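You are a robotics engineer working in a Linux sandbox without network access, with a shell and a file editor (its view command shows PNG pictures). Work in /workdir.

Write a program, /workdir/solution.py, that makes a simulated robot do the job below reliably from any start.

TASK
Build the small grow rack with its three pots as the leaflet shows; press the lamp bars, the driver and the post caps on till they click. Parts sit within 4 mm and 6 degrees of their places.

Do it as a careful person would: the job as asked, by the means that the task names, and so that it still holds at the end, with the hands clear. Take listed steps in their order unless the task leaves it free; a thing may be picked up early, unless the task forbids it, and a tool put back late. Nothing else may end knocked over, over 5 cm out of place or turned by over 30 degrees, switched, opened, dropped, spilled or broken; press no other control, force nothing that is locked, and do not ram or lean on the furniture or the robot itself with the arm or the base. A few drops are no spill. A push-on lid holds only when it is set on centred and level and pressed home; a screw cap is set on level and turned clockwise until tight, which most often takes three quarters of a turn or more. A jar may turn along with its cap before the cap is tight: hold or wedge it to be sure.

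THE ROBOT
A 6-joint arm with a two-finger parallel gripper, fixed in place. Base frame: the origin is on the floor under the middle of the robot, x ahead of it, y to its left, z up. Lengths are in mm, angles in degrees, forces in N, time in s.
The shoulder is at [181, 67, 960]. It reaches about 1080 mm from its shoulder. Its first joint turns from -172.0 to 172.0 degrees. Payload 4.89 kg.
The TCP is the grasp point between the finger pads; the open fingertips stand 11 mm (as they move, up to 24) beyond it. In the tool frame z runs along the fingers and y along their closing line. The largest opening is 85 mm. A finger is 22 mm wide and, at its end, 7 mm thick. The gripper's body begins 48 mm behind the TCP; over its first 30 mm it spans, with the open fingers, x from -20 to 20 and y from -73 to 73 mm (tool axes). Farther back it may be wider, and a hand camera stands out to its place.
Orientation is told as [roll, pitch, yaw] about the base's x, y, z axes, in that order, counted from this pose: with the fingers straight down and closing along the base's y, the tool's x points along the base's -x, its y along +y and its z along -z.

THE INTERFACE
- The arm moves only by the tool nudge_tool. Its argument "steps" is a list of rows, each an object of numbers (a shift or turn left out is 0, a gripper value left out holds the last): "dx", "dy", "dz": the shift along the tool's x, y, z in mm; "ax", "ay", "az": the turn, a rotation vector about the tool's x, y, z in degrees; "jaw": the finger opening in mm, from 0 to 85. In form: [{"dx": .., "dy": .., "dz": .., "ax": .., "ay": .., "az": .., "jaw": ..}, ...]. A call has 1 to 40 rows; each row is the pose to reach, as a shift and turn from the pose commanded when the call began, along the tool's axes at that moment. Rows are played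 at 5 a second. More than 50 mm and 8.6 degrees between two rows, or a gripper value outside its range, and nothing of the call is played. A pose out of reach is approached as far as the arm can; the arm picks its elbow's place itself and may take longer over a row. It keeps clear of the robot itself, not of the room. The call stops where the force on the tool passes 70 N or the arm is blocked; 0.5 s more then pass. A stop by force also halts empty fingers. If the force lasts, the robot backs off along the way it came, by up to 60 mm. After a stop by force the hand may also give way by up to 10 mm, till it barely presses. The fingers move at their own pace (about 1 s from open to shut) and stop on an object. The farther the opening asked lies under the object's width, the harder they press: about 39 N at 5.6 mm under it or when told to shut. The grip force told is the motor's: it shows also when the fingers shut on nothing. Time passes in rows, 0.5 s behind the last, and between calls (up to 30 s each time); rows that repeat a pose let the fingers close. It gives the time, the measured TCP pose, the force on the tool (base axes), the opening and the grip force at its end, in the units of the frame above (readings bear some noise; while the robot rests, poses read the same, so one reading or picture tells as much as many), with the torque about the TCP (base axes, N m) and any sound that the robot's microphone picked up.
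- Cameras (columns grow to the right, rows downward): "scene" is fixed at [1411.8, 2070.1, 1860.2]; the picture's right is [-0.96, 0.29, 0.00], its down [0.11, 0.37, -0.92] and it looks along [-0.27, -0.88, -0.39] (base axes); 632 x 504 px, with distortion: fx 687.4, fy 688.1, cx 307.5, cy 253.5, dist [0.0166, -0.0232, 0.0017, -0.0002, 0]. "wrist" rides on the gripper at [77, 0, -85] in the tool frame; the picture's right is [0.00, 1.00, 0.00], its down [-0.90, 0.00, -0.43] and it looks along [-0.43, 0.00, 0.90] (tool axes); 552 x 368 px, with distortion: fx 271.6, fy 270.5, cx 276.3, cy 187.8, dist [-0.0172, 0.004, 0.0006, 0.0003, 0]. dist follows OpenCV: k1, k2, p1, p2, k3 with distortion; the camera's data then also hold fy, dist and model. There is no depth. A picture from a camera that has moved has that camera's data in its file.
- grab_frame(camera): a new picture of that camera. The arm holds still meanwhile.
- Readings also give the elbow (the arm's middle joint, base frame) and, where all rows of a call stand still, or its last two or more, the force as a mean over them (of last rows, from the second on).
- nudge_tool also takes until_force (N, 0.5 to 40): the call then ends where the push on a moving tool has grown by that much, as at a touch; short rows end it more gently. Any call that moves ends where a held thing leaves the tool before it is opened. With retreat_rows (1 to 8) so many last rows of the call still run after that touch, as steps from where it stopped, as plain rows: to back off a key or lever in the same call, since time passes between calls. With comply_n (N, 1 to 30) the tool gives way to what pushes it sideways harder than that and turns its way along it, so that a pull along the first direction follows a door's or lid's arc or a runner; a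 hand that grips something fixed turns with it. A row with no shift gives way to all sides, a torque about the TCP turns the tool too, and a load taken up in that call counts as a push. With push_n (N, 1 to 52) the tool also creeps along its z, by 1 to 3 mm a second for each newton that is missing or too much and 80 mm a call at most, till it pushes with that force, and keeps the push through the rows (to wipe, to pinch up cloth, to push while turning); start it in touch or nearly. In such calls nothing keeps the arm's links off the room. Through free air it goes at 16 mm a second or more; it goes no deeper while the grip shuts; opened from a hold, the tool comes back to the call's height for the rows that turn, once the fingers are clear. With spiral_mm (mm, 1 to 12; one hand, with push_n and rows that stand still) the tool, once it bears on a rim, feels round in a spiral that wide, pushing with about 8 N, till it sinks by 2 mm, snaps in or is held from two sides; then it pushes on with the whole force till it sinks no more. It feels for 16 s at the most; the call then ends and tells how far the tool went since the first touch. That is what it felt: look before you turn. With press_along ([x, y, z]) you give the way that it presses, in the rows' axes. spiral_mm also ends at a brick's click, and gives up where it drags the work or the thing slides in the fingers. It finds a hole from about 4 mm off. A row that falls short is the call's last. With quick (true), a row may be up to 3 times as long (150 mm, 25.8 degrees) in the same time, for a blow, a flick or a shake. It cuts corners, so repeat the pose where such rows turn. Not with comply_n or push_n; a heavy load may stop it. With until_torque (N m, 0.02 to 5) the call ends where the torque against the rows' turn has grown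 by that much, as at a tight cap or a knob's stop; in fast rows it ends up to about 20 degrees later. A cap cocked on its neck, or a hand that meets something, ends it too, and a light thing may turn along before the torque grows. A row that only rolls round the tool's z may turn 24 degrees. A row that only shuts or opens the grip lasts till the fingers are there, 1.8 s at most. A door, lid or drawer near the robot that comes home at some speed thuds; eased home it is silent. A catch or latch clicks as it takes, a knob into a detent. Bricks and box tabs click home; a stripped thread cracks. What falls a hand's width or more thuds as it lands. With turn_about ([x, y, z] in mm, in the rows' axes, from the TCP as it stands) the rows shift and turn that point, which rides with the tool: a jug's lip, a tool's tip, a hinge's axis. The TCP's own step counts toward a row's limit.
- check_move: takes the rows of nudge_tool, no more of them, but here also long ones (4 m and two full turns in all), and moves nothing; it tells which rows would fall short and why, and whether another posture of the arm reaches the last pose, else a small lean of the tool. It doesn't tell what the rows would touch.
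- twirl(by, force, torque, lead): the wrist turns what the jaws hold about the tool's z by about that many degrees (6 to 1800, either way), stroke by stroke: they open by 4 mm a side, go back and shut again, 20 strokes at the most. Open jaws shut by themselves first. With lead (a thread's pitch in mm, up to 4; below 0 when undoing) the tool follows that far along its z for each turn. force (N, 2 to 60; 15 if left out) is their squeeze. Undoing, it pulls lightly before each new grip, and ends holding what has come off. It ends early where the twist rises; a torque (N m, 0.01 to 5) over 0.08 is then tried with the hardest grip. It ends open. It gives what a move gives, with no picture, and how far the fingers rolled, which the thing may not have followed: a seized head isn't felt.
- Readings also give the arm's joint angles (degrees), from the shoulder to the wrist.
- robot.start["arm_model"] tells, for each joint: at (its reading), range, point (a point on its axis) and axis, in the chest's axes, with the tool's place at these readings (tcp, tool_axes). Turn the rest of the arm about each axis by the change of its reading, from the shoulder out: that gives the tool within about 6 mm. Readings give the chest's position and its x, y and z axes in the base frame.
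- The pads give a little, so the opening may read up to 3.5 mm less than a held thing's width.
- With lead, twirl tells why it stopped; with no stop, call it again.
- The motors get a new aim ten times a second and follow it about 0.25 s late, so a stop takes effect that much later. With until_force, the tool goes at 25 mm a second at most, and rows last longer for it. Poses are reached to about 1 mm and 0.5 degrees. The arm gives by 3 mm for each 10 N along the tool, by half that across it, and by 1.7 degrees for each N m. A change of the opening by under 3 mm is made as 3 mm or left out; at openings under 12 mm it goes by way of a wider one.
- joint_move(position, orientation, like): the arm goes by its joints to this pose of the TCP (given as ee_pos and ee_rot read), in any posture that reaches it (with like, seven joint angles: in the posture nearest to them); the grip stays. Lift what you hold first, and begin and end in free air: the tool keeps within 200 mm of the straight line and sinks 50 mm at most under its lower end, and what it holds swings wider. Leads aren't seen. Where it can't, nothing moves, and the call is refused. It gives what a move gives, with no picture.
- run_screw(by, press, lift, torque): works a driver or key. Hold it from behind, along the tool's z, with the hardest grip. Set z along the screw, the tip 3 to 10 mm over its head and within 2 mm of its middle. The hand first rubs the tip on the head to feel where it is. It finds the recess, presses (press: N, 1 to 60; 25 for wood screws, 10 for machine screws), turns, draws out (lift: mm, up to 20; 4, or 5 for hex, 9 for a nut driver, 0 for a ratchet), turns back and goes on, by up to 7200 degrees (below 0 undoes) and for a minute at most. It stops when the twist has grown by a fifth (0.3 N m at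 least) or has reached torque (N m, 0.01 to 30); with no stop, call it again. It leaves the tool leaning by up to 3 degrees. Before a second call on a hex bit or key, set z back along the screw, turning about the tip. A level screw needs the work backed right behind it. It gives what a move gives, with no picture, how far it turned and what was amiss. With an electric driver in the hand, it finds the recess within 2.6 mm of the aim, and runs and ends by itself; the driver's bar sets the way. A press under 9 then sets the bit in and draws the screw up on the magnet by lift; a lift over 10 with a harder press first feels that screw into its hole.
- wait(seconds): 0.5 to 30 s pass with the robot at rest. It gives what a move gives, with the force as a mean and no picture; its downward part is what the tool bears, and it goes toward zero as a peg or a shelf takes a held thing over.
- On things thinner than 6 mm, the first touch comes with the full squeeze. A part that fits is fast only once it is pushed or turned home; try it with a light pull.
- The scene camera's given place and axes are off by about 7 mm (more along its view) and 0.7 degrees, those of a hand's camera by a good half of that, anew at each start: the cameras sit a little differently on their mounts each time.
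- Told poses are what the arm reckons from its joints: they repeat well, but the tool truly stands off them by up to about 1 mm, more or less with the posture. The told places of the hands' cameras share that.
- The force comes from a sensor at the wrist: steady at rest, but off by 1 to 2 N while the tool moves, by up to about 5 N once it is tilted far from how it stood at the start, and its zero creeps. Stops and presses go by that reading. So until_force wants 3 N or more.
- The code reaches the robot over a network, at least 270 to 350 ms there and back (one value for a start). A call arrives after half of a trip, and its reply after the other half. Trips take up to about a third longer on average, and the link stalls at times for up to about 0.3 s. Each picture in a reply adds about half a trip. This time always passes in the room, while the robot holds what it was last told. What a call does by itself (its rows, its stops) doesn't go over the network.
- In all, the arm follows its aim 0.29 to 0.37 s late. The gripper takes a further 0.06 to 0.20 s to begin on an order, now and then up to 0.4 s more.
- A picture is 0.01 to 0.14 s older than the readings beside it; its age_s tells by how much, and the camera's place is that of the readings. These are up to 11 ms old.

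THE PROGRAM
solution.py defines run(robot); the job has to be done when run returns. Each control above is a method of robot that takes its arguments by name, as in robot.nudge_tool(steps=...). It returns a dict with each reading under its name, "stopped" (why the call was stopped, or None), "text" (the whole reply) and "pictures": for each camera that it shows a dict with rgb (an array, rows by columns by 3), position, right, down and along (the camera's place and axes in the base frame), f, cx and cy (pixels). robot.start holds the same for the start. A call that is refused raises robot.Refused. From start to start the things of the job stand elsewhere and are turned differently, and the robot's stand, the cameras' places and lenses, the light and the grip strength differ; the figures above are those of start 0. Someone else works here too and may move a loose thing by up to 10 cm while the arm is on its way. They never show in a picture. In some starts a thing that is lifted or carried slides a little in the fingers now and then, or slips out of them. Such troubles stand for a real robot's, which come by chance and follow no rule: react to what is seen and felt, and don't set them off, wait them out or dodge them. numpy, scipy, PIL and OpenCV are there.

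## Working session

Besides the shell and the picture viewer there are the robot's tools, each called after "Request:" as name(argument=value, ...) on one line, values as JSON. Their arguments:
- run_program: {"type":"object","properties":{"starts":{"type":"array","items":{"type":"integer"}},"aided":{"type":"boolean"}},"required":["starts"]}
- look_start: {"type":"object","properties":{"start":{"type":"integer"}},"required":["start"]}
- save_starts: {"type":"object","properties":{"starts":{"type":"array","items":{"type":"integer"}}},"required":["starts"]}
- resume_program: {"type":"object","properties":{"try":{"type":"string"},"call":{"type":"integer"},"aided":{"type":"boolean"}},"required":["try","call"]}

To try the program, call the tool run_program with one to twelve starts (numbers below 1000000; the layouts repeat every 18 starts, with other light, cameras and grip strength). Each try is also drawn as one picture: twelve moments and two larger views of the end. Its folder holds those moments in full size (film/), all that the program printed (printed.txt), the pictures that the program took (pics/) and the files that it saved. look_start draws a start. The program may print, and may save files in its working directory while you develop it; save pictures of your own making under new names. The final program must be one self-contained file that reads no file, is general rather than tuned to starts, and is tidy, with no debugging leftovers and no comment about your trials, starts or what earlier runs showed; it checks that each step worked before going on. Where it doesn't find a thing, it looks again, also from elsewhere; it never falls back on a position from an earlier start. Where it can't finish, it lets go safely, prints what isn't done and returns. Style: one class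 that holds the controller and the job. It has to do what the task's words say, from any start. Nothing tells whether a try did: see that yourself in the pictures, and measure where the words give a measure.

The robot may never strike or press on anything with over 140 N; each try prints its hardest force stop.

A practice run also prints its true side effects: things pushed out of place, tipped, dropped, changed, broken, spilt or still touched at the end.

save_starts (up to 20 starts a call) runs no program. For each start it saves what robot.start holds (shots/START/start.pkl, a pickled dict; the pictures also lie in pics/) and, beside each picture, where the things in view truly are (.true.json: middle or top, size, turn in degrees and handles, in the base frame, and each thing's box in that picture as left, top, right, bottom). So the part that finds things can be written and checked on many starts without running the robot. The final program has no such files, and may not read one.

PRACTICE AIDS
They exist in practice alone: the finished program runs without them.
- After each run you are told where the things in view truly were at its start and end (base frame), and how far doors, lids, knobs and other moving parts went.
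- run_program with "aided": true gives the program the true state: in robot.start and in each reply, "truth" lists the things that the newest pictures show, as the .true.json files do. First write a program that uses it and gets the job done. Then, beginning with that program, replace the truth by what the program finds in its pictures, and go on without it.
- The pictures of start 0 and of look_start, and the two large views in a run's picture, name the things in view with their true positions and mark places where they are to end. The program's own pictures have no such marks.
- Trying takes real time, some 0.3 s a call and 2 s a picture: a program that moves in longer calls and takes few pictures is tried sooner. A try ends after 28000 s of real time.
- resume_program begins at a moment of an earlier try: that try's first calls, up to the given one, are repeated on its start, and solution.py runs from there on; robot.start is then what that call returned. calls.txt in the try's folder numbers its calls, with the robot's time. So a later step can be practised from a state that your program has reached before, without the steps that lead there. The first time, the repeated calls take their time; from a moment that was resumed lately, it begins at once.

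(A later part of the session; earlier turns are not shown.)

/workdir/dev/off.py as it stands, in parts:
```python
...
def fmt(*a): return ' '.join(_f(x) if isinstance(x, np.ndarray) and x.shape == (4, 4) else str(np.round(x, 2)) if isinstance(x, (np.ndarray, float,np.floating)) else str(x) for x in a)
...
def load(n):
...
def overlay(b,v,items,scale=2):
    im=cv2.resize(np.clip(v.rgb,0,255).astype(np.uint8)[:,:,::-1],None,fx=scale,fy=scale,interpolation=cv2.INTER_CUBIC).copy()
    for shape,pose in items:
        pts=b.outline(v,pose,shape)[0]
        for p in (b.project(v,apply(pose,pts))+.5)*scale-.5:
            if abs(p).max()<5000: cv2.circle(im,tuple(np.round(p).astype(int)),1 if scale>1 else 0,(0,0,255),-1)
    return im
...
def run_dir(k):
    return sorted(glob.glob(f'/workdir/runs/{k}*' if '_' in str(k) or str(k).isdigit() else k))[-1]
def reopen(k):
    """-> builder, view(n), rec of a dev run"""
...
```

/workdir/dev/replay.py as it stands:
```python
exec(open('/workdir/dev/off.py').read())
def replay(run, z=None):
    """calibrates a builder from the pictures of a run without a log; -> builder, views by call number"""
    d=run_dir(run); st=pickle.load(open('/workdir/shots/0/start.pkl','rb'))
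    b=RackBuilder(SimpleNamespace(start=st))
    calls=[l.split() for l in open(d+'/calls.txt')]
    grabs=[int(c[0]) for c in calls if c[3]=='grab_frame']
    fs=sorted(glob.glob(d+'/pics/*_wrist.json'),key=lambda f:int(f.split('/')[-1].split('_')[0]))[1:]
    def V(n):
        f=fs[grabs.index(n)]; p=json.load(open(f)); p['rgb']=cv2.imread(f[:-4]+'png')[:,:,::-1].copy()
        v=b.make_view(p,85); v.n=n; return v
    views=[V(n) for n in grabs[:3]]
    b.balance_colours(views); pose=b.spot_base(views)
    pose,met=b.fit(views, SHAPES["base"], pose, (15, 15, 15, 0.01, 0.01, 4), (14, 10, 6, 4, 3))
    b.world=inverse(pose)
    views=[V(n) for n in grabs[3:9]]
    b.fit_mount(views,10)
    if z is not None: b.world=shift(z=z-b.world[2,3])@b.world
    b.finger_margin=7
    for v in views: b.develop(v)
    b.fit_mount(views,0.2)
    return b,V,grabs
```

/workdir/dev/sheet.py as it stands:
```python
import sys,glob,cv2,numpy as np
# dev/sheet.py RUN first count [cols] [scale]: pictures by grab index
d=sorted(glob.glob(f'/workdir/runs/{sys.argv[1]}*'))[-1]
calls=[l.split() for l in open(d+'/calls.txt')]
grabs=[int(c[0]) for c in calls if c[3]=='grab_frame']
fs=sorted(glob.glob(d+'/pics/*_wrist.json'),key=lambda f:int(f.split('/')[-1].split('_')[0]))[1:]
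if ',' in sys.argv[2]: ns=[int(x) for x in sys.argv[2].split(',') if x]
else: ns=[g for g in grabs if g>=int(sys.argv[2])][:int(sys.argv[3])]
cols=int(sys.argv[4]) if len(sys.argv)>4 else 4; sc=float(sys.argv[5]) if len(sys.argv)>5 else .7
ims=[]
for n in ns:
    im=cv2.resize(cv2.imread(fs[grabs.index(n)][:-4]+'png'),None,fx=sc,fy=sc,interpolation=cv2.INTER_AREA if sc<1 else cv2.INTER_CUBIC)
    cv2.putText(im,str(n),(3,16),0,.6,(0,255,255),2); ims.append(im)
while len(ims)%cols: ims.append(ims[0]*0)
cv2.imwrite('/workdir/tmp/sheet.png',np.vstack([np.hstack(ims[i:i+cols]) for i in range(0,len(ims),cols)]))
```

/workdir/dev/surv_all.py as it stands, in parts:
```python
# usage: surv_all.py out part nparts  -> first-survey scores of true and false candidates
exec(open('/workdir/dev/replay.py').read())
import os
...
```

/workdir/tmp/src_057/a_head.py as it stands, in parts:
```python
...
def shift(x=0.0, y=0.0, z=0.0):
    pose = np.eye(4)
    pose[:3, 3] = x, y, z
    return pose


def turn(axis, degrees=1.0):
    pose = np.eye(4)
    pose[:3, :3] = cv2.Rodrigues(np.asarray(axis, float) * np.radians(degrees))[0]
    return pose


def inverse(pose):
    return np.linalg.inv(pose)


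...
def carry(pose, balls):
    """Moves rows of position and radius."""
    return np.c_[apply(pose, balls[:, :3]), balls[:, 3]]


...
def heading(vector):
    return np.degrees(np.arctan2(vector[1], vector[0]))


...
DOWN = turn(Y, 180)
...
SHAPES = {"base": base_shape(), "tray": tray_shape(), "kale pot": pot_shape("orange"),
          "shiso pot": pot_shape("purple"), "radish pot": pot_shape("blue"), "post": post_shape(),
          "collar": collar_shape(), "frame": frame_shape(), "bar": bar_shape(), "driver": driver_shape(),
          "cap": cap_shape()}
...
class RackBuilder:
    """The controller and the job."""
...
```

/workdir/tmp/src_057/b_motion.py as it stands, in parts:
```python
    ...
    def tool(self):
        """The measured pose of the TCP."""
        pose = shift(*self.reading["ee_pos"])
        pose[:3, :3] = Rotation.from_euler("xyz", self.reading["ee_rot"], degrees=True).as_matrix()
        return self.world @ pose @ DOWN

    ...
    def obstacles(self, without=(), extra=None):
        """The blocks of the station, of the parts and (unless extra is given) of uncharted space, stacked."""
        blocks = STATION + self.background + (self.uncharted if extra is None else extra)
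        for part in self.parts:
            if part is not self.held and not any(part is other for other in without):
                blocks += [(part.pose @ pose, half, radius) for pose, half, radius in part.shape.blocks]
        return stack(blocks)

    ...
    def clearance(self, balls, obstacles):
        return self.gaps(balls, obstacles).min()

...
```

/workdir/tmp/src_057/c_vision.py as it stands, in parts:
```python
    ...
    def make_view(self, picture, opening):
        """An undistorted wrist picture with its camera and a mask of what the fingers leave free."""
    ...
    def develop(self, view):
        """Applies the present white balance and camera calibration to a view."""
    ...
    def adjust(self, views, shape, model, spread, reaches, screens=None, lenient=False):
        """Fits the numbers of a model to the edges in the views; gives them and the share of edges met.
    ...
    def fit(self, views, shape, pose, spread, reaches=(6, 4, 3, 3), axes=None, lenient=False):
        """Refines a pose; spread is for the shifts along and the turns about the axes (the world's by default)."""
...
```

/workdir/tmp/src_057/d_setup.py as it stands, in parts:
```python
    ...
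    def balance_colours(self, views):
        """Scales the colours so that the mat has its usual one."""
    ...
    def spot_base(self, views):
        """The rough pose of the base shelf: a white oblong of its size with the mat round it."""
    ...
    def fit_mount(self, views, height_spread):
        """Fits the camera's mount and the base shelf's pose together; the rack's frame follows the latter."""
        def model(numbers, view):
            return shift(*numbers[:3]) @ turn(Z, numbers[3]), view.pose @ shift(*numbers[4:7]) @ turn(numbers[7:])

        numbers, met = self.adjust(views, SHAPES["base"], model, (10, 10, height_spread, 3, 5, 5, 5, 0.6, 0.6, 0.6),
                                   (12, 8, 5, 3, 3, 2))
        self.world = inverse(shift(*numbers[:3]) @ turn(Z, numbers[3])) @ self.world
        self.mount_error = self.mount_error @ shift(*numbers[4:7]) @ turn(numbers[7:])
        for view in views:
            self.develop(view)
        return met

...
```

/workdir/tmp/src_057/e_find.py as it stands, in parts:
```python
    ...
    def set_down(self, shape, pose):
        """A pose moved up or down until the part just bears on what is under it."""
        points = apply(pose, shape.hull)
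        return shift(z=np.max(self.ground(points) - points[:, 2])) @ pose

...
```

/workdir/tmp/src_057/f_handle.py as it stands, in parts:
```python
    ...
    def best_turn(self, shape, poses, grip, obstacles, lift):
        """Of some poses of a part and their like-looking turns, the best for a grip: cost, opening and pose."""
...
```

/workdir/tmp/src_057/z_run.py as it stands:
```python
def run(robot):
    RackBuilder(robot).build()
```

View /workdir/tmp/sheet.png

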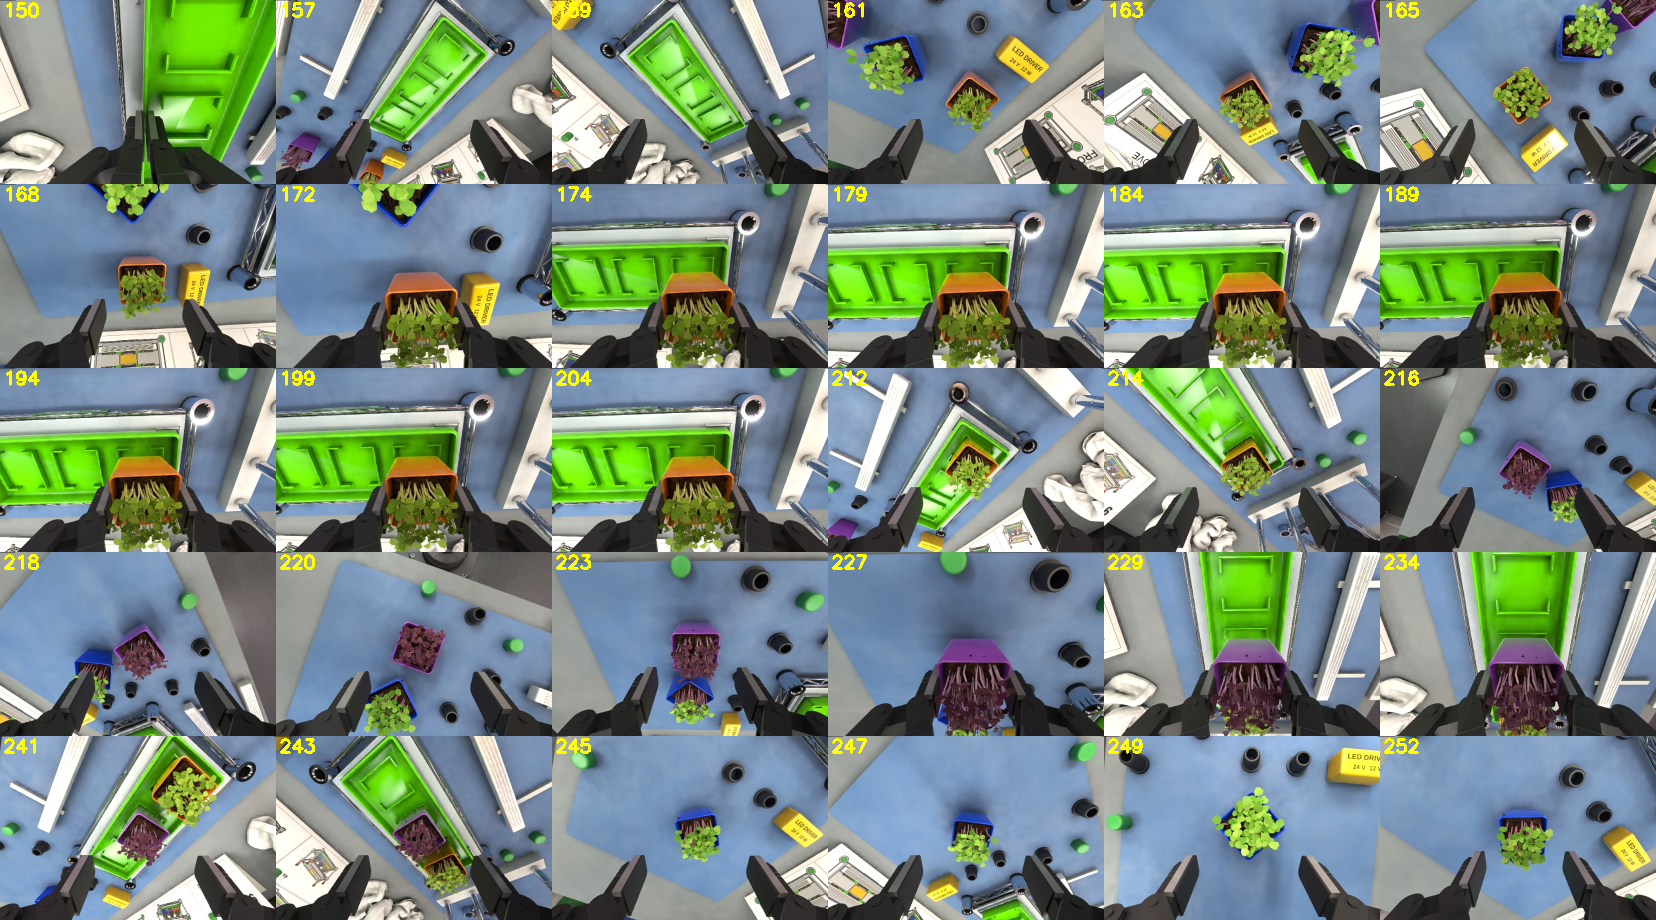

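```bash
cd /workdir && awk '$1>285 && $1<640 && substr($4,1,1)=="g" {printf "%s ", $1}' runs/057_start137/calls.txt; python3 dev/sheet.py 057_start137 293 4 4 0.6; grep -c . runs/057_start137/printed.txt
```

```text
287 289 293 295 297 299 301 303 305 307 309 311 313 315 317 319 321 323 325 327 333 335 342 344 346 348 354 357 362 366 370 374 378 382 388 392 396 400 404 408 412 422 424 426 428 430 432 434 436 438 440 442 444 446 448 450 452 454 456 458 460 462 464 466 472 474 478 482 486 490 494 498 504 509 518 520 522 524 526 528 530 532 534 536 538 540 542 544 546 548 550 552 558 561 565 569 573 577 581 585 591 596 600 604 608 612 617 626 628 630 632 634 636 638 9
```

```bash
cd /workdir && python3 dev/sheet.py 057_start137 335,342,344,346,348,354,357,362,412,422,424,428,430,432,434,436,438,440,460,462,464,466,472,474,478 0 5 0.6
```

```text
(no output)
```

View /workdir/tmp/sheet.png

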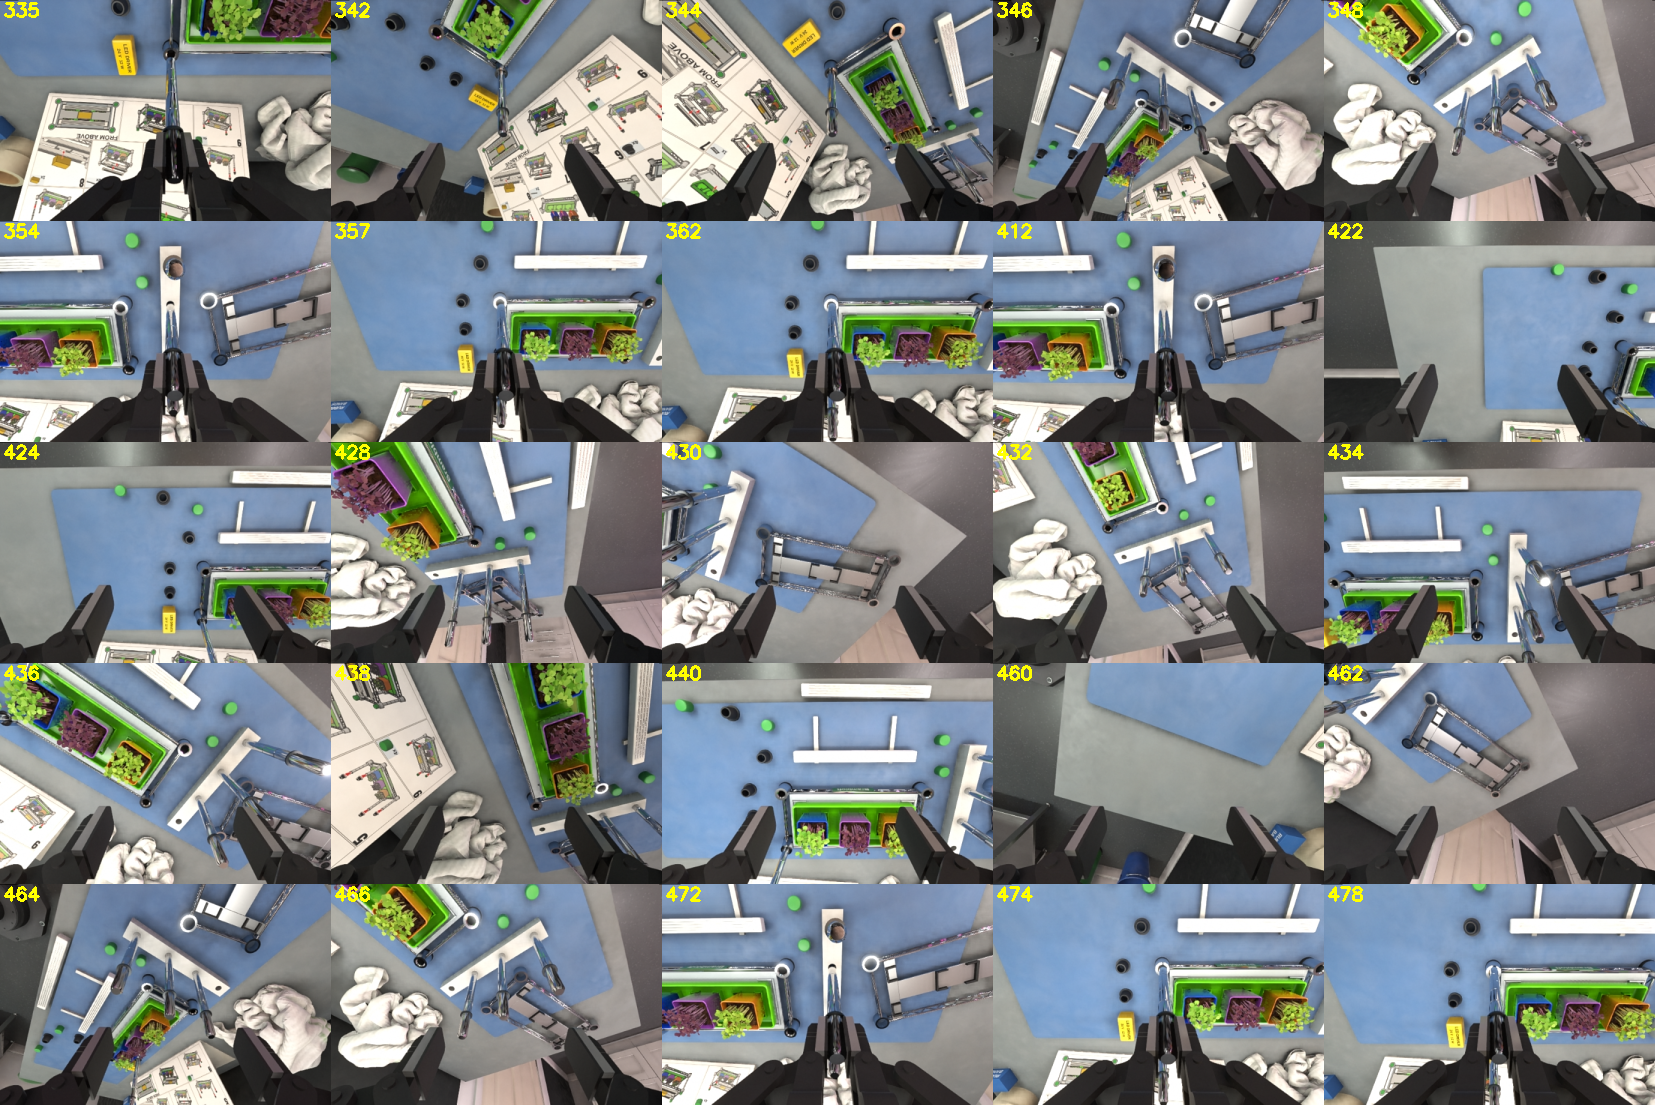

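```bash
cd /workdir && cat > tmp/q.py <<'E'
exec(open('dev/replay.py').read())
b,V,grabs=replay('057_start137')
print('world',fmt(inverse(b.world)),'mount_err',fmt(b.mount_error), b.gain)
for n in (335,354,357,362,366,370,374,378,382,388,392,396,400,404,408,412,474):
    v=V(n); T=inverse(b.world)@v.tool; print(n,fmt(v.tool@DOWN),fmt(T@DOWN))
import pickle; pickle.dump((b.world,b.mount_error),open('tmp/w137.pkl','wb'))
E
export OMP_NUM_THREADS=1 OPENBLAS_NUM_THREADS=1; python3 tmp/q.py; sed -n '60,124p' src/d_setup.py;  python3 dev/sheet.py 057_start137 335,357,366,392, 0 2 1.4
```

```text
        white = cv2.morphologyEx((white > 0.5).astype(np.uint8), cv2.MORPH_OPEN,
                                 cv2.getStructuringElement(cv2.MORPH_ELLIPSE, (13, 13)))
        for contour in cv2.findContours(white, cv2.RETR_EXTERNAL, cv2.CHAIN_APPROX_SIMPLE)[0]:
            middle, sides, yaw = cv2.minAreaRect(contour)
            round_it = cv2.circle(np.zeros_like(white), tuple(map(int, middle)), 190 // cell, 1, 10)
            if (abs(np.sort(sides) * cell / [118, 245] - 1).max() < 0.25 and mat[round_it > 0].mean() > 0.3
                    and cv2.contourArea(contour) > 0.75 * np.prod(sides)):
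                pose = (shift(*(np.array(middle) * cell + area[::2]), USUAL_MAT_HEIGHT)
                        @ turn(Z, yaw + 90 * (sides[1] > sides[0])))
                return pose if pose[:2, 1] @ pose[:2, 3] > 0 else pose @ turn(Z, 180)
        return None

    def find_base(self):
        """Looks about in front of the robot until the base shelf is seen."""
        views, first = [], heading(self.tool[:3, 3])
        for slant, offsets in ((47, (-10, 10, 30)), (55, (50, 20, -10, -40)), (38, (-60, -30, 0, 30, 60, 90))):
            ahead = shift(480, 0, USUAL_MAT_HEIGHT + 295) @ turn(Y, angle(self.mount[:3, 2], Z) - slant) @ DOWN
            for offset in offsets:
                if self.posture(turn(Z, first + offset) @ ahead) is not None:
                    with suppress(self.Failed):
                        self.move(turn(Z, first + offset) @ ahead)
                views.append(self.snap())
            self.balance_colours(views)
            pose = self.spot_base(views)
            if pose is not None:
                pose, met = self.fit(views, SHAPES["base"], pose, (15, 15, 15, 0.01, 0.01, 4), (14, 10, 6, 4, 3))
                if met > 0.3:
                    return pose
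        raise self.Failed("the base shelf is nowhere to be seen")

    def fit_mount(self, views, height_spread):
        """Fits the camera's mount and the base shelf's pose together; the rack's frame follows the latter."""
        def model(numbers, view):
            return shift(*numbers[:3]) @ turn(Z, numbers[3]), view.pose @ shift(*numbers[4:7]) @ turn(numbers[7:])

        numbers, met = self.adjust(views, SHAPES["base"], model, (10, 10, height_spread, 3, 5, 5, 5, 0.6, 0.6, 0.6),
                                   (12, 8, 5, 3, 3, 2))
        self.world = inverse(shift(*numbers[:3]) @ turn(Z, numbers[3])) @ self.world
        self.mount_error = self.mount_error @ shift(*numbers[4:7]) @ turn(numbers[7:])
        for view in views:
            self.develop(view)
        return met

    def calibrate(self):
        """Sets up the rack's frame and the camera from views all round the base shelf and a touch on it."""
        self.world, self.mount_error = np.eye(4), np.eye(4)
        self.world = inverse(self.find_base())
        views = self.look((24 * Z, *side) for side in (
            (260, 90, 25), (250, 180, 22), (200, 120, 10), (200, 60, 40), (250, 0, 22), (190, 90, 25)))
        self.fit_mount(views, 10)
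        self.set_jaw(0)
        above = self.view_pose(np.zeros(3), 100, 90, angle(self.mount[:3, 2], Z))
        above[:3, 3] = 0, 0, 24 + tip_length(0) + 12
        self.travel(above)
        if not self.feel(-22 * Z, 4, 0.6):
            raise self.Failed("the base shelf isn't where it was seen")
        error = self.tool[2, 3] - tip_length(0) - 24
        self.move(shift(z=60) @ self.aim)
        self.world = shift(z=-error) @ self.world
        self.finger_margin = 7
        for view in views:
            self.develop(view)
        if self.fit_mount(views, 0.2) < 0.5:
            raise self.Failed("the camera can't be calibrated on the base shelf")
Traceback (most recent call last):
  File "/workdir/tmp/q.py", line 2, in <module>
    b,V,grabs=replay('057_start137')
              ~~~~~~^^^^^^^^^^^^^^^^
  File "<string>", line 14, in replay
  File "/workdir/tmp/all.py", line 927, in fit
    pivot[:3, 3] = apply(pose, shape.middle)
                   ~~~~~^^^^^^^^^^^^^^^^^^^^
  File "/workdir/tmp/all.py", line 38, in apply
    return np.asarray(points, float) @ pose[:3, :3].T + pose[:3, 3]
                                       ~~~~^^^^^^^^
TypeError: 'NoneType' object is not subscriptable
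```

View /workdir/tmp/sheet.png

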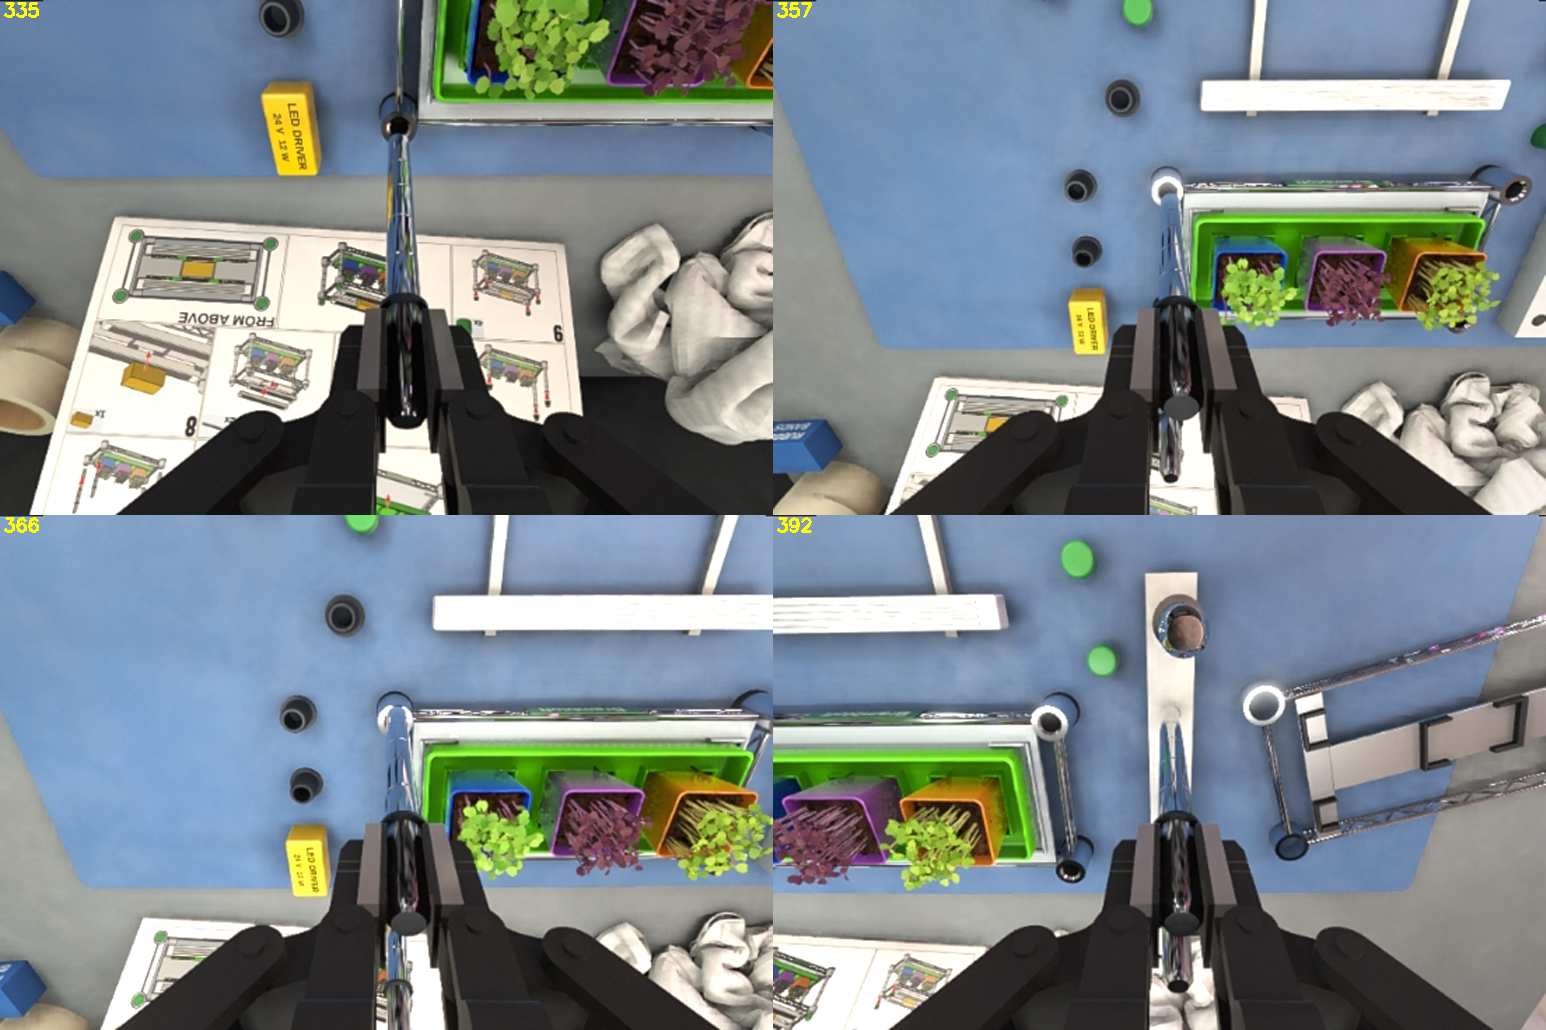

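```bash
cd /workdir && python3 - <<'E'
s=open('dev/replay.py').read()
s=s.replace('''    views=[V(n) for n in grabs[:3]]
    b.balance_colours(views); pose=b.spot_base(views)
''','''    for k in (3,7,13):
        views=[V(n) for n in grabs[:k]]
        b.balance_colours(views); pose=b.spot_base(views)
        if pose is not None: break
    print('views',k)
''').replace('grabs[3:9]','grabs[k:k+6]').replace("    b.fit_mount(views,10)\n","    print('met',b.fit_mount(views,10))\n")
open('dev/replay.py','w').write(s)
E
export OMP_NUM_THREADS=1 OPENBLAS_NUM_THREADS=1; python3 tmp/q.py; awk '$1<110 && substr($4,1,1)=="g" {printf "%s ", $1}' runs/057_start137/calls.txt; python3 dev/sheet.py 057_start137 0 42 7 0.42
```

```text
views 7
met 0.552854032199336
world [791.1 -339.7 754.3|0.0 -0.0 -136.3] mount_err [2.0 4.8 -2.2|0.2 -1.8 0.8] [0.87710299 0.92936304 0.97675283]
335 [133.9 56.9 219.0|-0.2 -16.1 90.9] [733.4 -473.3 973.2|-0.2 -16.1 -45.4]
354 [-212.9 -68.2 198.3|0.1 -0.0 90.8] [898.0 -143.4 952.5|0.1 -0.0 -45.5]
357 [135.4 -62.4 234.4|0.1 -0.0 90.8] [650.0 -388.1 988.6|0.1 -0.0 -45.5]
362 [135.3 -62.2 216.9|0.1 0.0 90.8] [650.2 -388.2 971.2|0.1 0.0 -45.5]
366 [135.6 -62.6 197.2|0.1 -0.0 90.8] [649.7 -388.0 951.5|0.1 -0.0 -45.5]
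370 [135.6 -60.1 196.4|-0.3 -0.2 90.8] [651.5 -389.9 950.7|-0.3 -0.2 -45.5]
374 [134.8 -65.1 195.7|0.1 -0.0 90.8] [648.6 -385.7 950.0|0.1 -0.0 -45.5]
378 [138.0 -62.5 195.6|0.1 -0.0 90.8] [648.0 -389.8 949.8|0.1 -0.0 -45.5]
382 [132.8 -62.3 195.6|-0.5 0.2 90.8] [652.0 -386.3 949.9|-0.5 0.2 -45.5]
388 [-212.8 -68.2 205.4|0.1 -0.0 90.8] [898.0 -143.5 959.6|0.1 -0.0 -45.5]
392 [-212.8 -68.2 187.2|0.1 -0.0 90.8] [897.9 -143.5 941.4|0.1 -0.0 -45.5]
396 [-212.8 -68.3 187.4|-0.3 -0.2 90.8] [897.9 -143.4 941.6|-0.3 -0.2 -45.5]
400 [-212.7 -66.4 187.4|-0.3 -0.2 90.8] [899.1 -144.8 941.6|-0.3 -0.2 -45.5]
404 [-213.0 -69.9 187.1|0.1 -0.0 90.8] [896.9 -142.1 941.4|0.1 -0.0 -45.5]
408 [-210.5 -68.1 187.3|0.1 -0.0 90.8] [896.3 -145.1 941.5|0.1 -0.0 -45.5]
412 [-215.3 -67.7 187.5|-0.5 0.2 90.8] [900.1 -142.1 941.8|-0.5 0.2 -45.5]
474 [135.3 -62.5 215.7|0.1 -0.1 91.0] [650.0 -387.9 970.0|0.1 -0.1 -45.3]
2 4 6 7 9 11 13 15 17 19 21 23 25 32 34 36 38 40 42 44 46 48 50 52 54 56 58 60 62 64 66 69 73 75 82 84 86 89 93 101 103 105 107 109 
```

View /workdir/tmp/sheet.png

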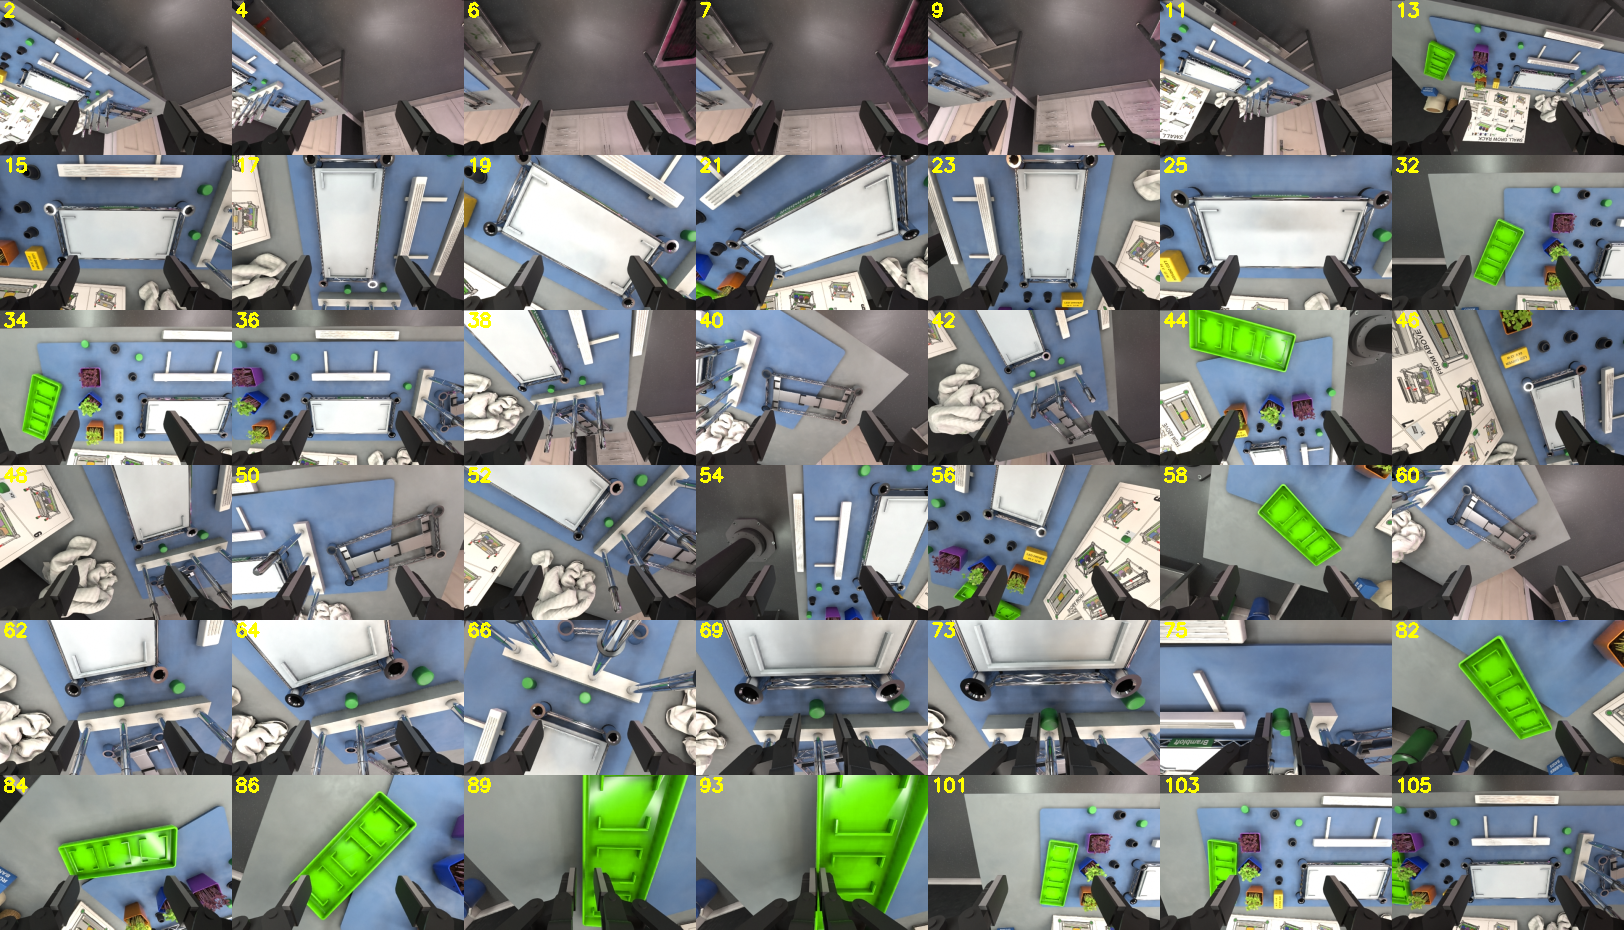

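```bash
cd /workdir && cat > tmp/q.py <<'E'
exec(open('dev/replay.py').read())
b,V,grabs=replay('057_start137')
b.world=np.eye(4); b.mount_error=np.eye(4); b.finger_margin=25
views=[V(n) for n in grabs[:7]]; pose=b.spot_base(views); print('spot',fmt(pose))
pose,met=b.fit(views, SHAPES["base"], pose, (15, 15, 15, 0.01, 0.01, 4), (14, 10, 6, 4, 3)); print(fmt(pose,met))
for init in (pose, shift(792,-339.4,748)@turn(Z,-135)):
    b.world=inverse(init); b.mount_error=np.eye(4); b.finger_margin=25
    views=[V(n) for n in grabs[7:13]]
    for k in range(3):
        m=b.fit_mount(views,10); print(fmt(inverse(b.world),b.mount_error,m))
    b.world=shift(z=-748-b.world[2,3])@b.world; b.finger_margin=7
    for v in views: b.develop(v)
    for k in range(3):
        m=b.fit_mount(views,.2); print('  ',fmt(inverse(b.world),b.mount_error,m))
cv2.imwrite('tmp/o.png',np.vstack([np.hstack([overlay(b,v,[(SHAPES['base'],np.eye(4))],1) for v in views[i:i+3]]) for i in (0,3)]))
E
export OMP_NUM_THREADS=1 OPENBLAS_NUM_THREADS=1; python3 tmp/q.py
```

```text
views 7
met 0.552854032199336
spot [783.0 -331.0 748.0|0.0 0.0 -135.0]
[787.9 -334.4 744.9|0.0 -0.0 -134.6] 0.79
[789.9 -337.6 754.5|0.0 -0.0 -134.8] [-0.8 5.1 -6.8|0.6 -0.4 -0.1] 0.55
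[791.2 -339.5 748.6|0.0 -0.0 -136.3] [-2.4 0.7 3.9|-0.2 -0.8 1.0] 0.77
[791.6 -339.2 747.3|0.0 -0.0 -135.3] [-4.6 -0.9 6.0|-0.4 -0.4 0.1] 0.94
   [791.6 -339.2 747.8|0.0 -0.0 -135.2] [-4.7 -0.7 5.6|-0.4 -0.3 0.0] 0.94
   [791.6 -339.2 747.7|0.0 -0.0 -135.2] [-4.8 -0.7 5.7|-0.4 -0.3 0.0] 0.94
   [791.6 -339.2 747.6|0.0 -0.0 -135.2] [-4.8 -0.8 5.8|-0.4 -0.3 0.0] 0.94
[791.2 -339.5 748.3|0.0 0.0 -136.2] [-2.8 0.4 4.2|-0.2 -0.8 0.9] 0.76
[791.6 -339.2 747.2|0.0 0.0 -135.3] [-4.7 -1.0 6.1|-0.4 -0.3 0.1] 0.94
[791.6 -339.2 747.2|0.0 0.0 -135.2] [-4.9 -1.0 6.1|-0.4 -0.3 -0.0] 0.94
   [791.6 -339.2 747.8|0.0 0.0 -135.2] [-4.7 -0.7 5.6|-0.4 -0.3 0.0] 0.94
   [791.6 -339.2 747.7|0.0 0.0 -135.2] [-4.8 -0.7 5.7|-0.4 -0.3 0.0] 0.94
   [791.6 -339.2 747.6|0.0 0.0 -135.2] [-4.8 -0.8 5.8|-0.4 -0.3 0.0] 0.94
```

```bash
cd /workdir && cat > tmp/q.py <<'E'
exec(open('dev/replay.py').read())
def go(run):
    d=run_dir(run); st=pickle.load(open('/workdir/shots/0/start.pkl','rb'))
    b=RackBuilder(SimpleNamespace(start=st))
    fs=sorted(glob.glob(d+'/pics/*_wrist.json'),key=lambda f:int(f.split('/')[-1].split('_')[0]))[1:]
    def V(i):
        f=fs[i]; p=json.load(open(f)); p['rgb']=cv2.imread(f[:-4]+'png')[:,:,::-1].copy(); return b.make_view(p,85)
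    for k in (3,7,13):
        views=[V(n) for n in range(k)]
        b.balance_colours(views); pose=b.spot_base(views)
        if pose is not None:
            pose,met=b.fit(views, SHAPES["base"], pose, (15, 15, 15, 0.01, 0.01, 4), (14, 10, 6, 4, 3))
            if met>.3: break
    out=[]
    for r1,r2,h in ((1,1,.2),(4,2,.1)):
        b.world=inverse(pose); b.mount_error=np.eye(4); b.finger_margin=25
        views=[V(n) for n in range(k,k+6)]
        ms=[b.fit_mount(views,10) for _ in range(r1)]; z=-b.world[2,3]
        b.world=shift(z=-748-b.world[2,3])@b.world; b.finger_margin=7
        for v in views: b.develop(v)
        ms+=[b.fit_mount(views,h) for _ in range(r2)]
        W=inverse(b.world); out.append((W,b.mount_error,ms,z))
    (W0,E0,m0,z0),(W1,E1,m1,z1)=out
    print(run[4:],k,'old',np.round(m0,2),'new',np.round(m1,2),'z %.1f yaw %.2f %.2f'%(z1,heading(W0[:3,0]),heading(W1[:3,0])),'dW',np.round((W1-W0)[:3,3],1),'dE',np.round((E1-E0)[:3,3],1))
for d in sys.argv[1:]: go(d.split('/')[-1])
E
export OMP_NUM_THREADS=1 OPENBLAS_NUM_THREADS=1; (python3 tmp/q.py runs/057_* runs/049_* > tmp/a.txt & python3 tmp/q.py runs/052_* runs/051_* > tmp/b.txt; wait); cat tmp/a.txt tmp/b.txt | sed 's/start//; s/  */ /g'
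```

```text
130 3 old [0.94 0.95] new [0.94 0.94 0.94 0.94 0.95 0.95] z 747.2 yaw -135.13 -135.15 dW [ 0. -0. 0.1] dE [ 0.1 0.1 -0.1]
131 3 old [0.94 0.94] new [0.94 0.94 0.94 0.94 0.94 0.94] z 747.8 yaw -135.02 -135.01 dW [ 0. -0. 0.] dE [-0. 0. -0.]
132 3 old [0.94 0.94] new [0.94 0.94 0.94 0.94 0.94 0.94] z 747.8 yaw -134.96 -134.97 dW [ 0. -0. 0.] dE [ 0. 0. -0.]
133 3 old [0.94 0.94] new [0.94 0.94 0.94 0.94 0.94 0.94] z 747.1 yaw -134.90 -134.90 dW [ 0. -0. 0.1] dE [-0. 0. -0.1]
134 3 old [0.94 0.94] new [0.94 0.94 0.94 0.94 0.95 0.95] z 747.4 yaw -134.75 -134.74 dW [0. 0. 0.] dE [ 0. 0. -0.]
135 3 old [0.95 0.95] new [0.95 0.94 0.95 0.95 0.95 0.95] z 748.4 yaw -135.27 -135.27 dW [-0. 0. -0.] dE [0. 0. 0.]
136 3 old [0.95 0.94] new [0.95 0.94 0.94 0.94 0.94 0.94] z 747.2 yaw -134.99 -134.96 dW [0. 0. 0.1] dE [-0. 0. -0.1]
137 7 old [0.55 0.58] new [0.55 0.77 0.94 0.94 0.94 0.94] z 747.2 yaw -135.55 -135.21 dW [ 1.2 1. -0.1] dE [ 0.6 -3. 3.7]
138 7 old [0.95 0.94] new [0.95 0.95 0.95 0.95 0.94 0.94] z 747.6 yaw -135.31 -135.32 dW [ 0. -0. 0.] dE [ 0. 0. -0.]
139 3 old [0.93 0.93] new [0.93 0.93 0.93 0.93 0.94 0.94] z 747.4 yaw -134.75 -134.75 dW [0. 0. 0.1] dE [ 0. 0. -0.1]
140 3 old [0.94 0.94] new [0.94 0.94 0.94 0.94 0.93 0.94] z 747.8 yaw -134.72 -134.72 dW [-0. 0. 0.] dE [-0. 0. -0.]
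141 7 old [0.56 0.92] new [0.56 0.94 0.94 0.94 0.94 0.94] z 748.5 yaw -135.15 -134.94 dW [-0.1 0.1 -0. ] dE [-0.1 -0.2 0.1]
100 3 old [0.93 0.92] new [0.93 0.93 0.93 0.93 0.92 0.92] z 747.3 yaw -135.21 -135.18 dW [0. 0. 0.1] dE [-0.1 0. -0.1]
101 7 old [0.94 0.94] new [0.94 0.94 0.94 0.94 0.94 0.94] z 747.9 yaw -135.19 -135.20 dW [0. 0. 0.] dE [ 0. 0. -0.]
102 3 old [0.93 0.92] new [0.93 0.93 0.93 0.93 0.92 0.92] z 747.9 yaw -134.99 -134.99 dW [-0. 0. 0.] dE [-0. -0. -0.]
103 3 old [0.95 0.94] new [0.95 0.94 0.95 0.95 0.94 0.94] z 747.3 yaw -134.95 -134.95 dW [0. 0. 0.1] dE [ 0. 0. -0.1]
104 3 old [0.95 0.95] new [0.95 0.95 0.95 0.95 0.95 0.95] z 747.8 yaw -135.48 -135.48 dW [-0. 0. 0.] dE [-0. -0. -0.]
105 7 old [0.94 0.93] new [0.94 0.93 0.94 0.94 0.93 0.93] z 747.5 yaw -135.16 -135.17 dW [0. 0. 0.] dE [ 0. 0. -0.]
118 3 old [0.95 0.95] new [0.95 0.95 0.95 0.95 0.95 0.95] z 747.9 yaw -134.97 -134.97 dW [ 0. -0. 0.] dE [ 0. -0. -0.]
119 7 old [0.94 0.93] new [0.94 0.94 0.94 0.94 0.93 0.93] z 747.4 yaw -134.83 -134.86 dW [ 0. -0. 0.1] dE [ 0.1 0.1 -0.1]
120 3 old [0.94 0.94] new [0.94 0.94 0.94 0.94 0.94 0.94] z 748.8 yaw -135.29 -135.27 dW [ 0. -0. -0.1] dE [-0.1 -0. 0.1]
121 3 old [0.92 0.91] new [0.92 0.92 0.92 0.92 0.91 0.91] z 748.4 yaw -134.57 -134.53 dW [-0. -0. -0.] dE [-0.1 -0. 0. ]
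122 7 old [0.94 0.95] new [0.94 0.94 0.94 0.94 0.95 0.95] z 747.4 yaw -135.02 -135.02 dW [0. 0. 0.] dE [ 0. 0. -0.]
123 3 old [0.94 0.94] new [0.94 0.93 0.94 0.94 0.94 0.94] z 747.0 yaw -135.37 -135.34 dW [0. 0. 0.1] dE [-0. 0. -0.1]
124 3 old [0.94 0.94] new [0.94 0.94 0.94 0.94 0.94 0.94] z 747.7 yaw -135.35 -135.35 dW [ 0. -0. 0.] dE [ 0. 0. -0.]
125 3 old [0.94 0.95] new [0.94 0.95 0.94 0.95 0.94 0.94] z 748.1 yaw -135.01 -135.01 dW [-0. -0. -0.] dE [ 0. -0. 0.]
126 3 old [0.94 0.94] new [0.94 0.94 0.94 0.94 0.94 0.94] z 748.2 yaw -135.02 -135.03 dW [-0. 0. -0.] dE [-0. -0. 0.]
127 3 old [0.93 0.93] new [0.93 0.93 0.93 0.93 0.93 0.93] z 747.9 yaw -134.98 -134.98 dW [ 0. -0. 0.] dE [-0. -0. -0.]
128 3 old [0.95 0.95] new [0.95 0.95 0.95 0.95 0.95 0.95] z 747.8 yaw -135.00 -134.99 dW [0. 0. 0.] dE [-0. 0. -0.]
129 3 old [0.93 0.92] new [0.93 0.93 0.92 0.93 0.92 0.92] z 748.1 yaw -134.84 -134.81 dW [ 0. -0. -0.] dE [-0.1 0. -0. ]
106 3 old [0.95 0.95] new [0.95 0.95 0.95 0.95 0.95 0.95] z 747.9 yaw -135.12 -135.12 dW [0. 0. 0.] dE [ 0. -0. -0.]
107 7 old [0.94 0.94] new [0.94 0.94 0.94 0.94 0.94 0.94] z 747.9 yaw -135.19 -135.19 dW [0. 0. 0.] dE [ 0. -0. -0.]
108 3 old [0.94 0.94] new [0.94 0.94 0.94 0.94 0.93 0.93] z 748.6 yaw -134.94 -134.93 dW [-0. -0. -0.] dE [-0.1 -0. 0. ]
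109 3 old [0.94 0.94] new [0.94 0.94 0.94 0.94 0.94 0.94] z 747.8 yaw -134.89 -134.88 dW [ 0. -0. 0.] dE [ 0. 0. -0.]
110 3 old [0.94 0.94] new [0.94 0.94 0.94 0.94 0.94 0.93] z 747.3 yaw -135.07 -135.09 dW [0. 0. 0.1] dE [ 0. 0. -0.1]
111 7 old [0.94 0.94] new [0.94 0.94 0.94 0.94 0.94 0.94] z 748.0 yaw -135.48 -135.50 dW [-0. 0. -0.] dE [ 0. -0. 0.]
112 3 old [0.94 0.94] new [0.94 0.94 0.94 0.94 0.94 0.94] z 747.3 yaw -134.84 -134.85 dW [0. 0. 0.1] dE [ 0. 0. -0.1]
113 3 old [0.55 0.94] new [0.55 0.94 0.94 0.94 0.94 0.94] z 747.5 yaw -134.86 -134.78 dW [-0. -0. 0.1] dE [-0.1 0.1 -0.1]
114 7 old [0.94 0.94] new [0.94 0.94 0.94 0.94 0.94 0.94] z 747.8 yaw -134.91 -134.92 dW [0. 0. 0.] dE [-0. -0. -0.]
115 3 old [0.94 0.94] new [0.94 0.94 0.94 0.94 0.94 0.94] z 748.0 yaw -134.94 -134.94 dW [-0. 0. -0.] dE [ 0. -0. 0.]
116 3 old [0.94 0.94] new [0.94 0.94 0.94 0.94 0.94 0.94] z 748.2 yaw -134.99 -134.99 dW [-0. 0. -0.] dE [ 0. -0. 0.]
117 3 old [0.94 0.94] new [0.94 0.94 0.94 0.94 0.94 0.94] z 748.7 yaw -135.02 -135.00 dW [-0. -0. -0.1] dE [-0. -0. 0.1]
```

```bash
cd /workdir && python3 - <<'E'
p='src/d_setup.py'; s=open(p).read()
a=s.index('        numbers, met = self.adjust(views, SHAPES["base"]'); b=s.index('        return met\n')
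s=s[:a]+'''        spread = 10, 10, height_spread, 3, 5, 5, 5, 0.6, 0.6, 0.6
        for _ in range(4):
            numbers, met = self.adjust(views, SHAPES["base"], model, spread, (12, 8, 5, 3, 3, 2))
            self.world = inverse(shift(*numbers[:3]) @ turn(Z, numbers[3])) @ self.world
            self.mount_error = self.mount_error @ shift(*numbers[4:7]) @ turn(numbers[7:])
            for view in views:
                self.develop(view)
'''+s[b:]
s=s.replace('if self.fit_mount(views, 0.2) < 0.5:','if self.fit_mount(views, 0.1) < 0.8 * self.strictness:')
open(p,'w').write(s)
E
cat > dev/gripmap.py <<'E'
exec(open('/workdir/dev/off.py').read())
# dev/gripmap.py RUN name strictness [stage]
b,view,R=reopen(sys.argv[1]); name=sys.argv[2]; b.strictness=float(sys.argv[3]); S=SHAPES[name]
view(max(R['views'])); b.parts=[p for p in b.parts if p.built_in]
if name=='collar': b.parts=[p for p in b.parts if p.name in('base','tray','post','collar') or 'pot' in p.name]
ob=b.obstacles(); yaw=float(sys.argv[4]) if len(sys.argv)>4 else 0
xs=list(range(-255,-134,5))+list(range(-120,121,40))+list(range(135,200,10))
print('     '+''.join(str(abs(x)//100) for x in xs)); print('     '+''.join(str(abs(x)//10%10) for x in xs))
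for y in list(range(100,-170,-15)):
    row=''
    for x in xs:
        P=b.set_down(S,shift(x,y)@turn(Z,yaw))
        if P[2,3]>1 or b.clearance(carry(shift(z=3)@P,S.skin),ob)<0.5: row+='#'; continue
        ok=lambda gs:any(b.best_turn(S,[P],g,ob,20)[0]<np.inf for g in gs)
        row+='.' if ok(S.grips) else 's' if ok([g for g in S.spare_grips if g.slant<61]) else 'X'
    print('%4d'%y,row)
E
export OMP_NUM_THREADS=1 OPENBLAS_NUM_THREADS=1; grep -c . runs/052_start121/log.txt; (python3 dev/gripmap.py 052_start121 cap 1 > tmp/a.txt & python3 dev/gripmap.py 052_start121 cap 0.76 > tmp/b.txt; wait); paste tmp/a.txt tmp/b.txt
```

```text
775
     222222222222111111111111110000011111111	     222222222222111111111111110000011111111
     554433221100998877665544328404823456789	     554433221100998877665544328404823456789
 100 .......................................	 100 .......................................
  85 ...###########.......XXXXXXXXXXXXX.....	  85 ...###########.......XXXX.......Xs.....
  70 ...###########X......##############....	  70 ...###########.......##############....
  55 ...###########X.....###############....	  55 ...###########......###############....
  40 ...###########X......X############.....	  40 ...###########.......s############.....
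  25 ...###########........############.....	  25 ...###########........############.....
  10 ...###########........############.....	  10 ...###########........############.....
  -5 ...###########........############.....	  -5 ...###########........############.....
 -20 ...###########........############.....	 -20 ...###########........############.....
 -35 ...###########X......s############.....	 -35 ...###########.......s############.....
 -50 ...###########X......#############s....	 -50 ...###########.......#############.....
 -65 ...###########X.....###############....	 -65 ...###########......###############....
 -80 ...###########X.......###s.....s##.....	 -80 ...###########........###s......##.....
 -95 ...###########.........................	 -95 ...###########.........................
-110 ...###########............#...#........	-110 ...###########............#...#........
-125 ...###########............#...#........	-125 ...###########............#...#........
-140 ...###########............#...#........	-140 ...###########............#...#........
-155 ....#########.............#...#........	-155 ....#########.............#...#........
```

```bash
cd /workdir && awk '$1>500 && substr($4,1,1)=="g" {printf "%s ", $1}' runs/057_start139/calls.txt;  python3 dev/sheet.py 057_start139 600 20 5 0.6
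```

```text
502 504 513 515 517 521 523 525 527 529 531 533 535 537 541 543 545 547 549 551 553 555 557 561 563 565 567 569 571 573 575 577 581 583 585 587 589 591 593 595 597 601 603 605 607 609 611 613 615 617 621 623 625 627 629 631 633 635 637 640 648 
```

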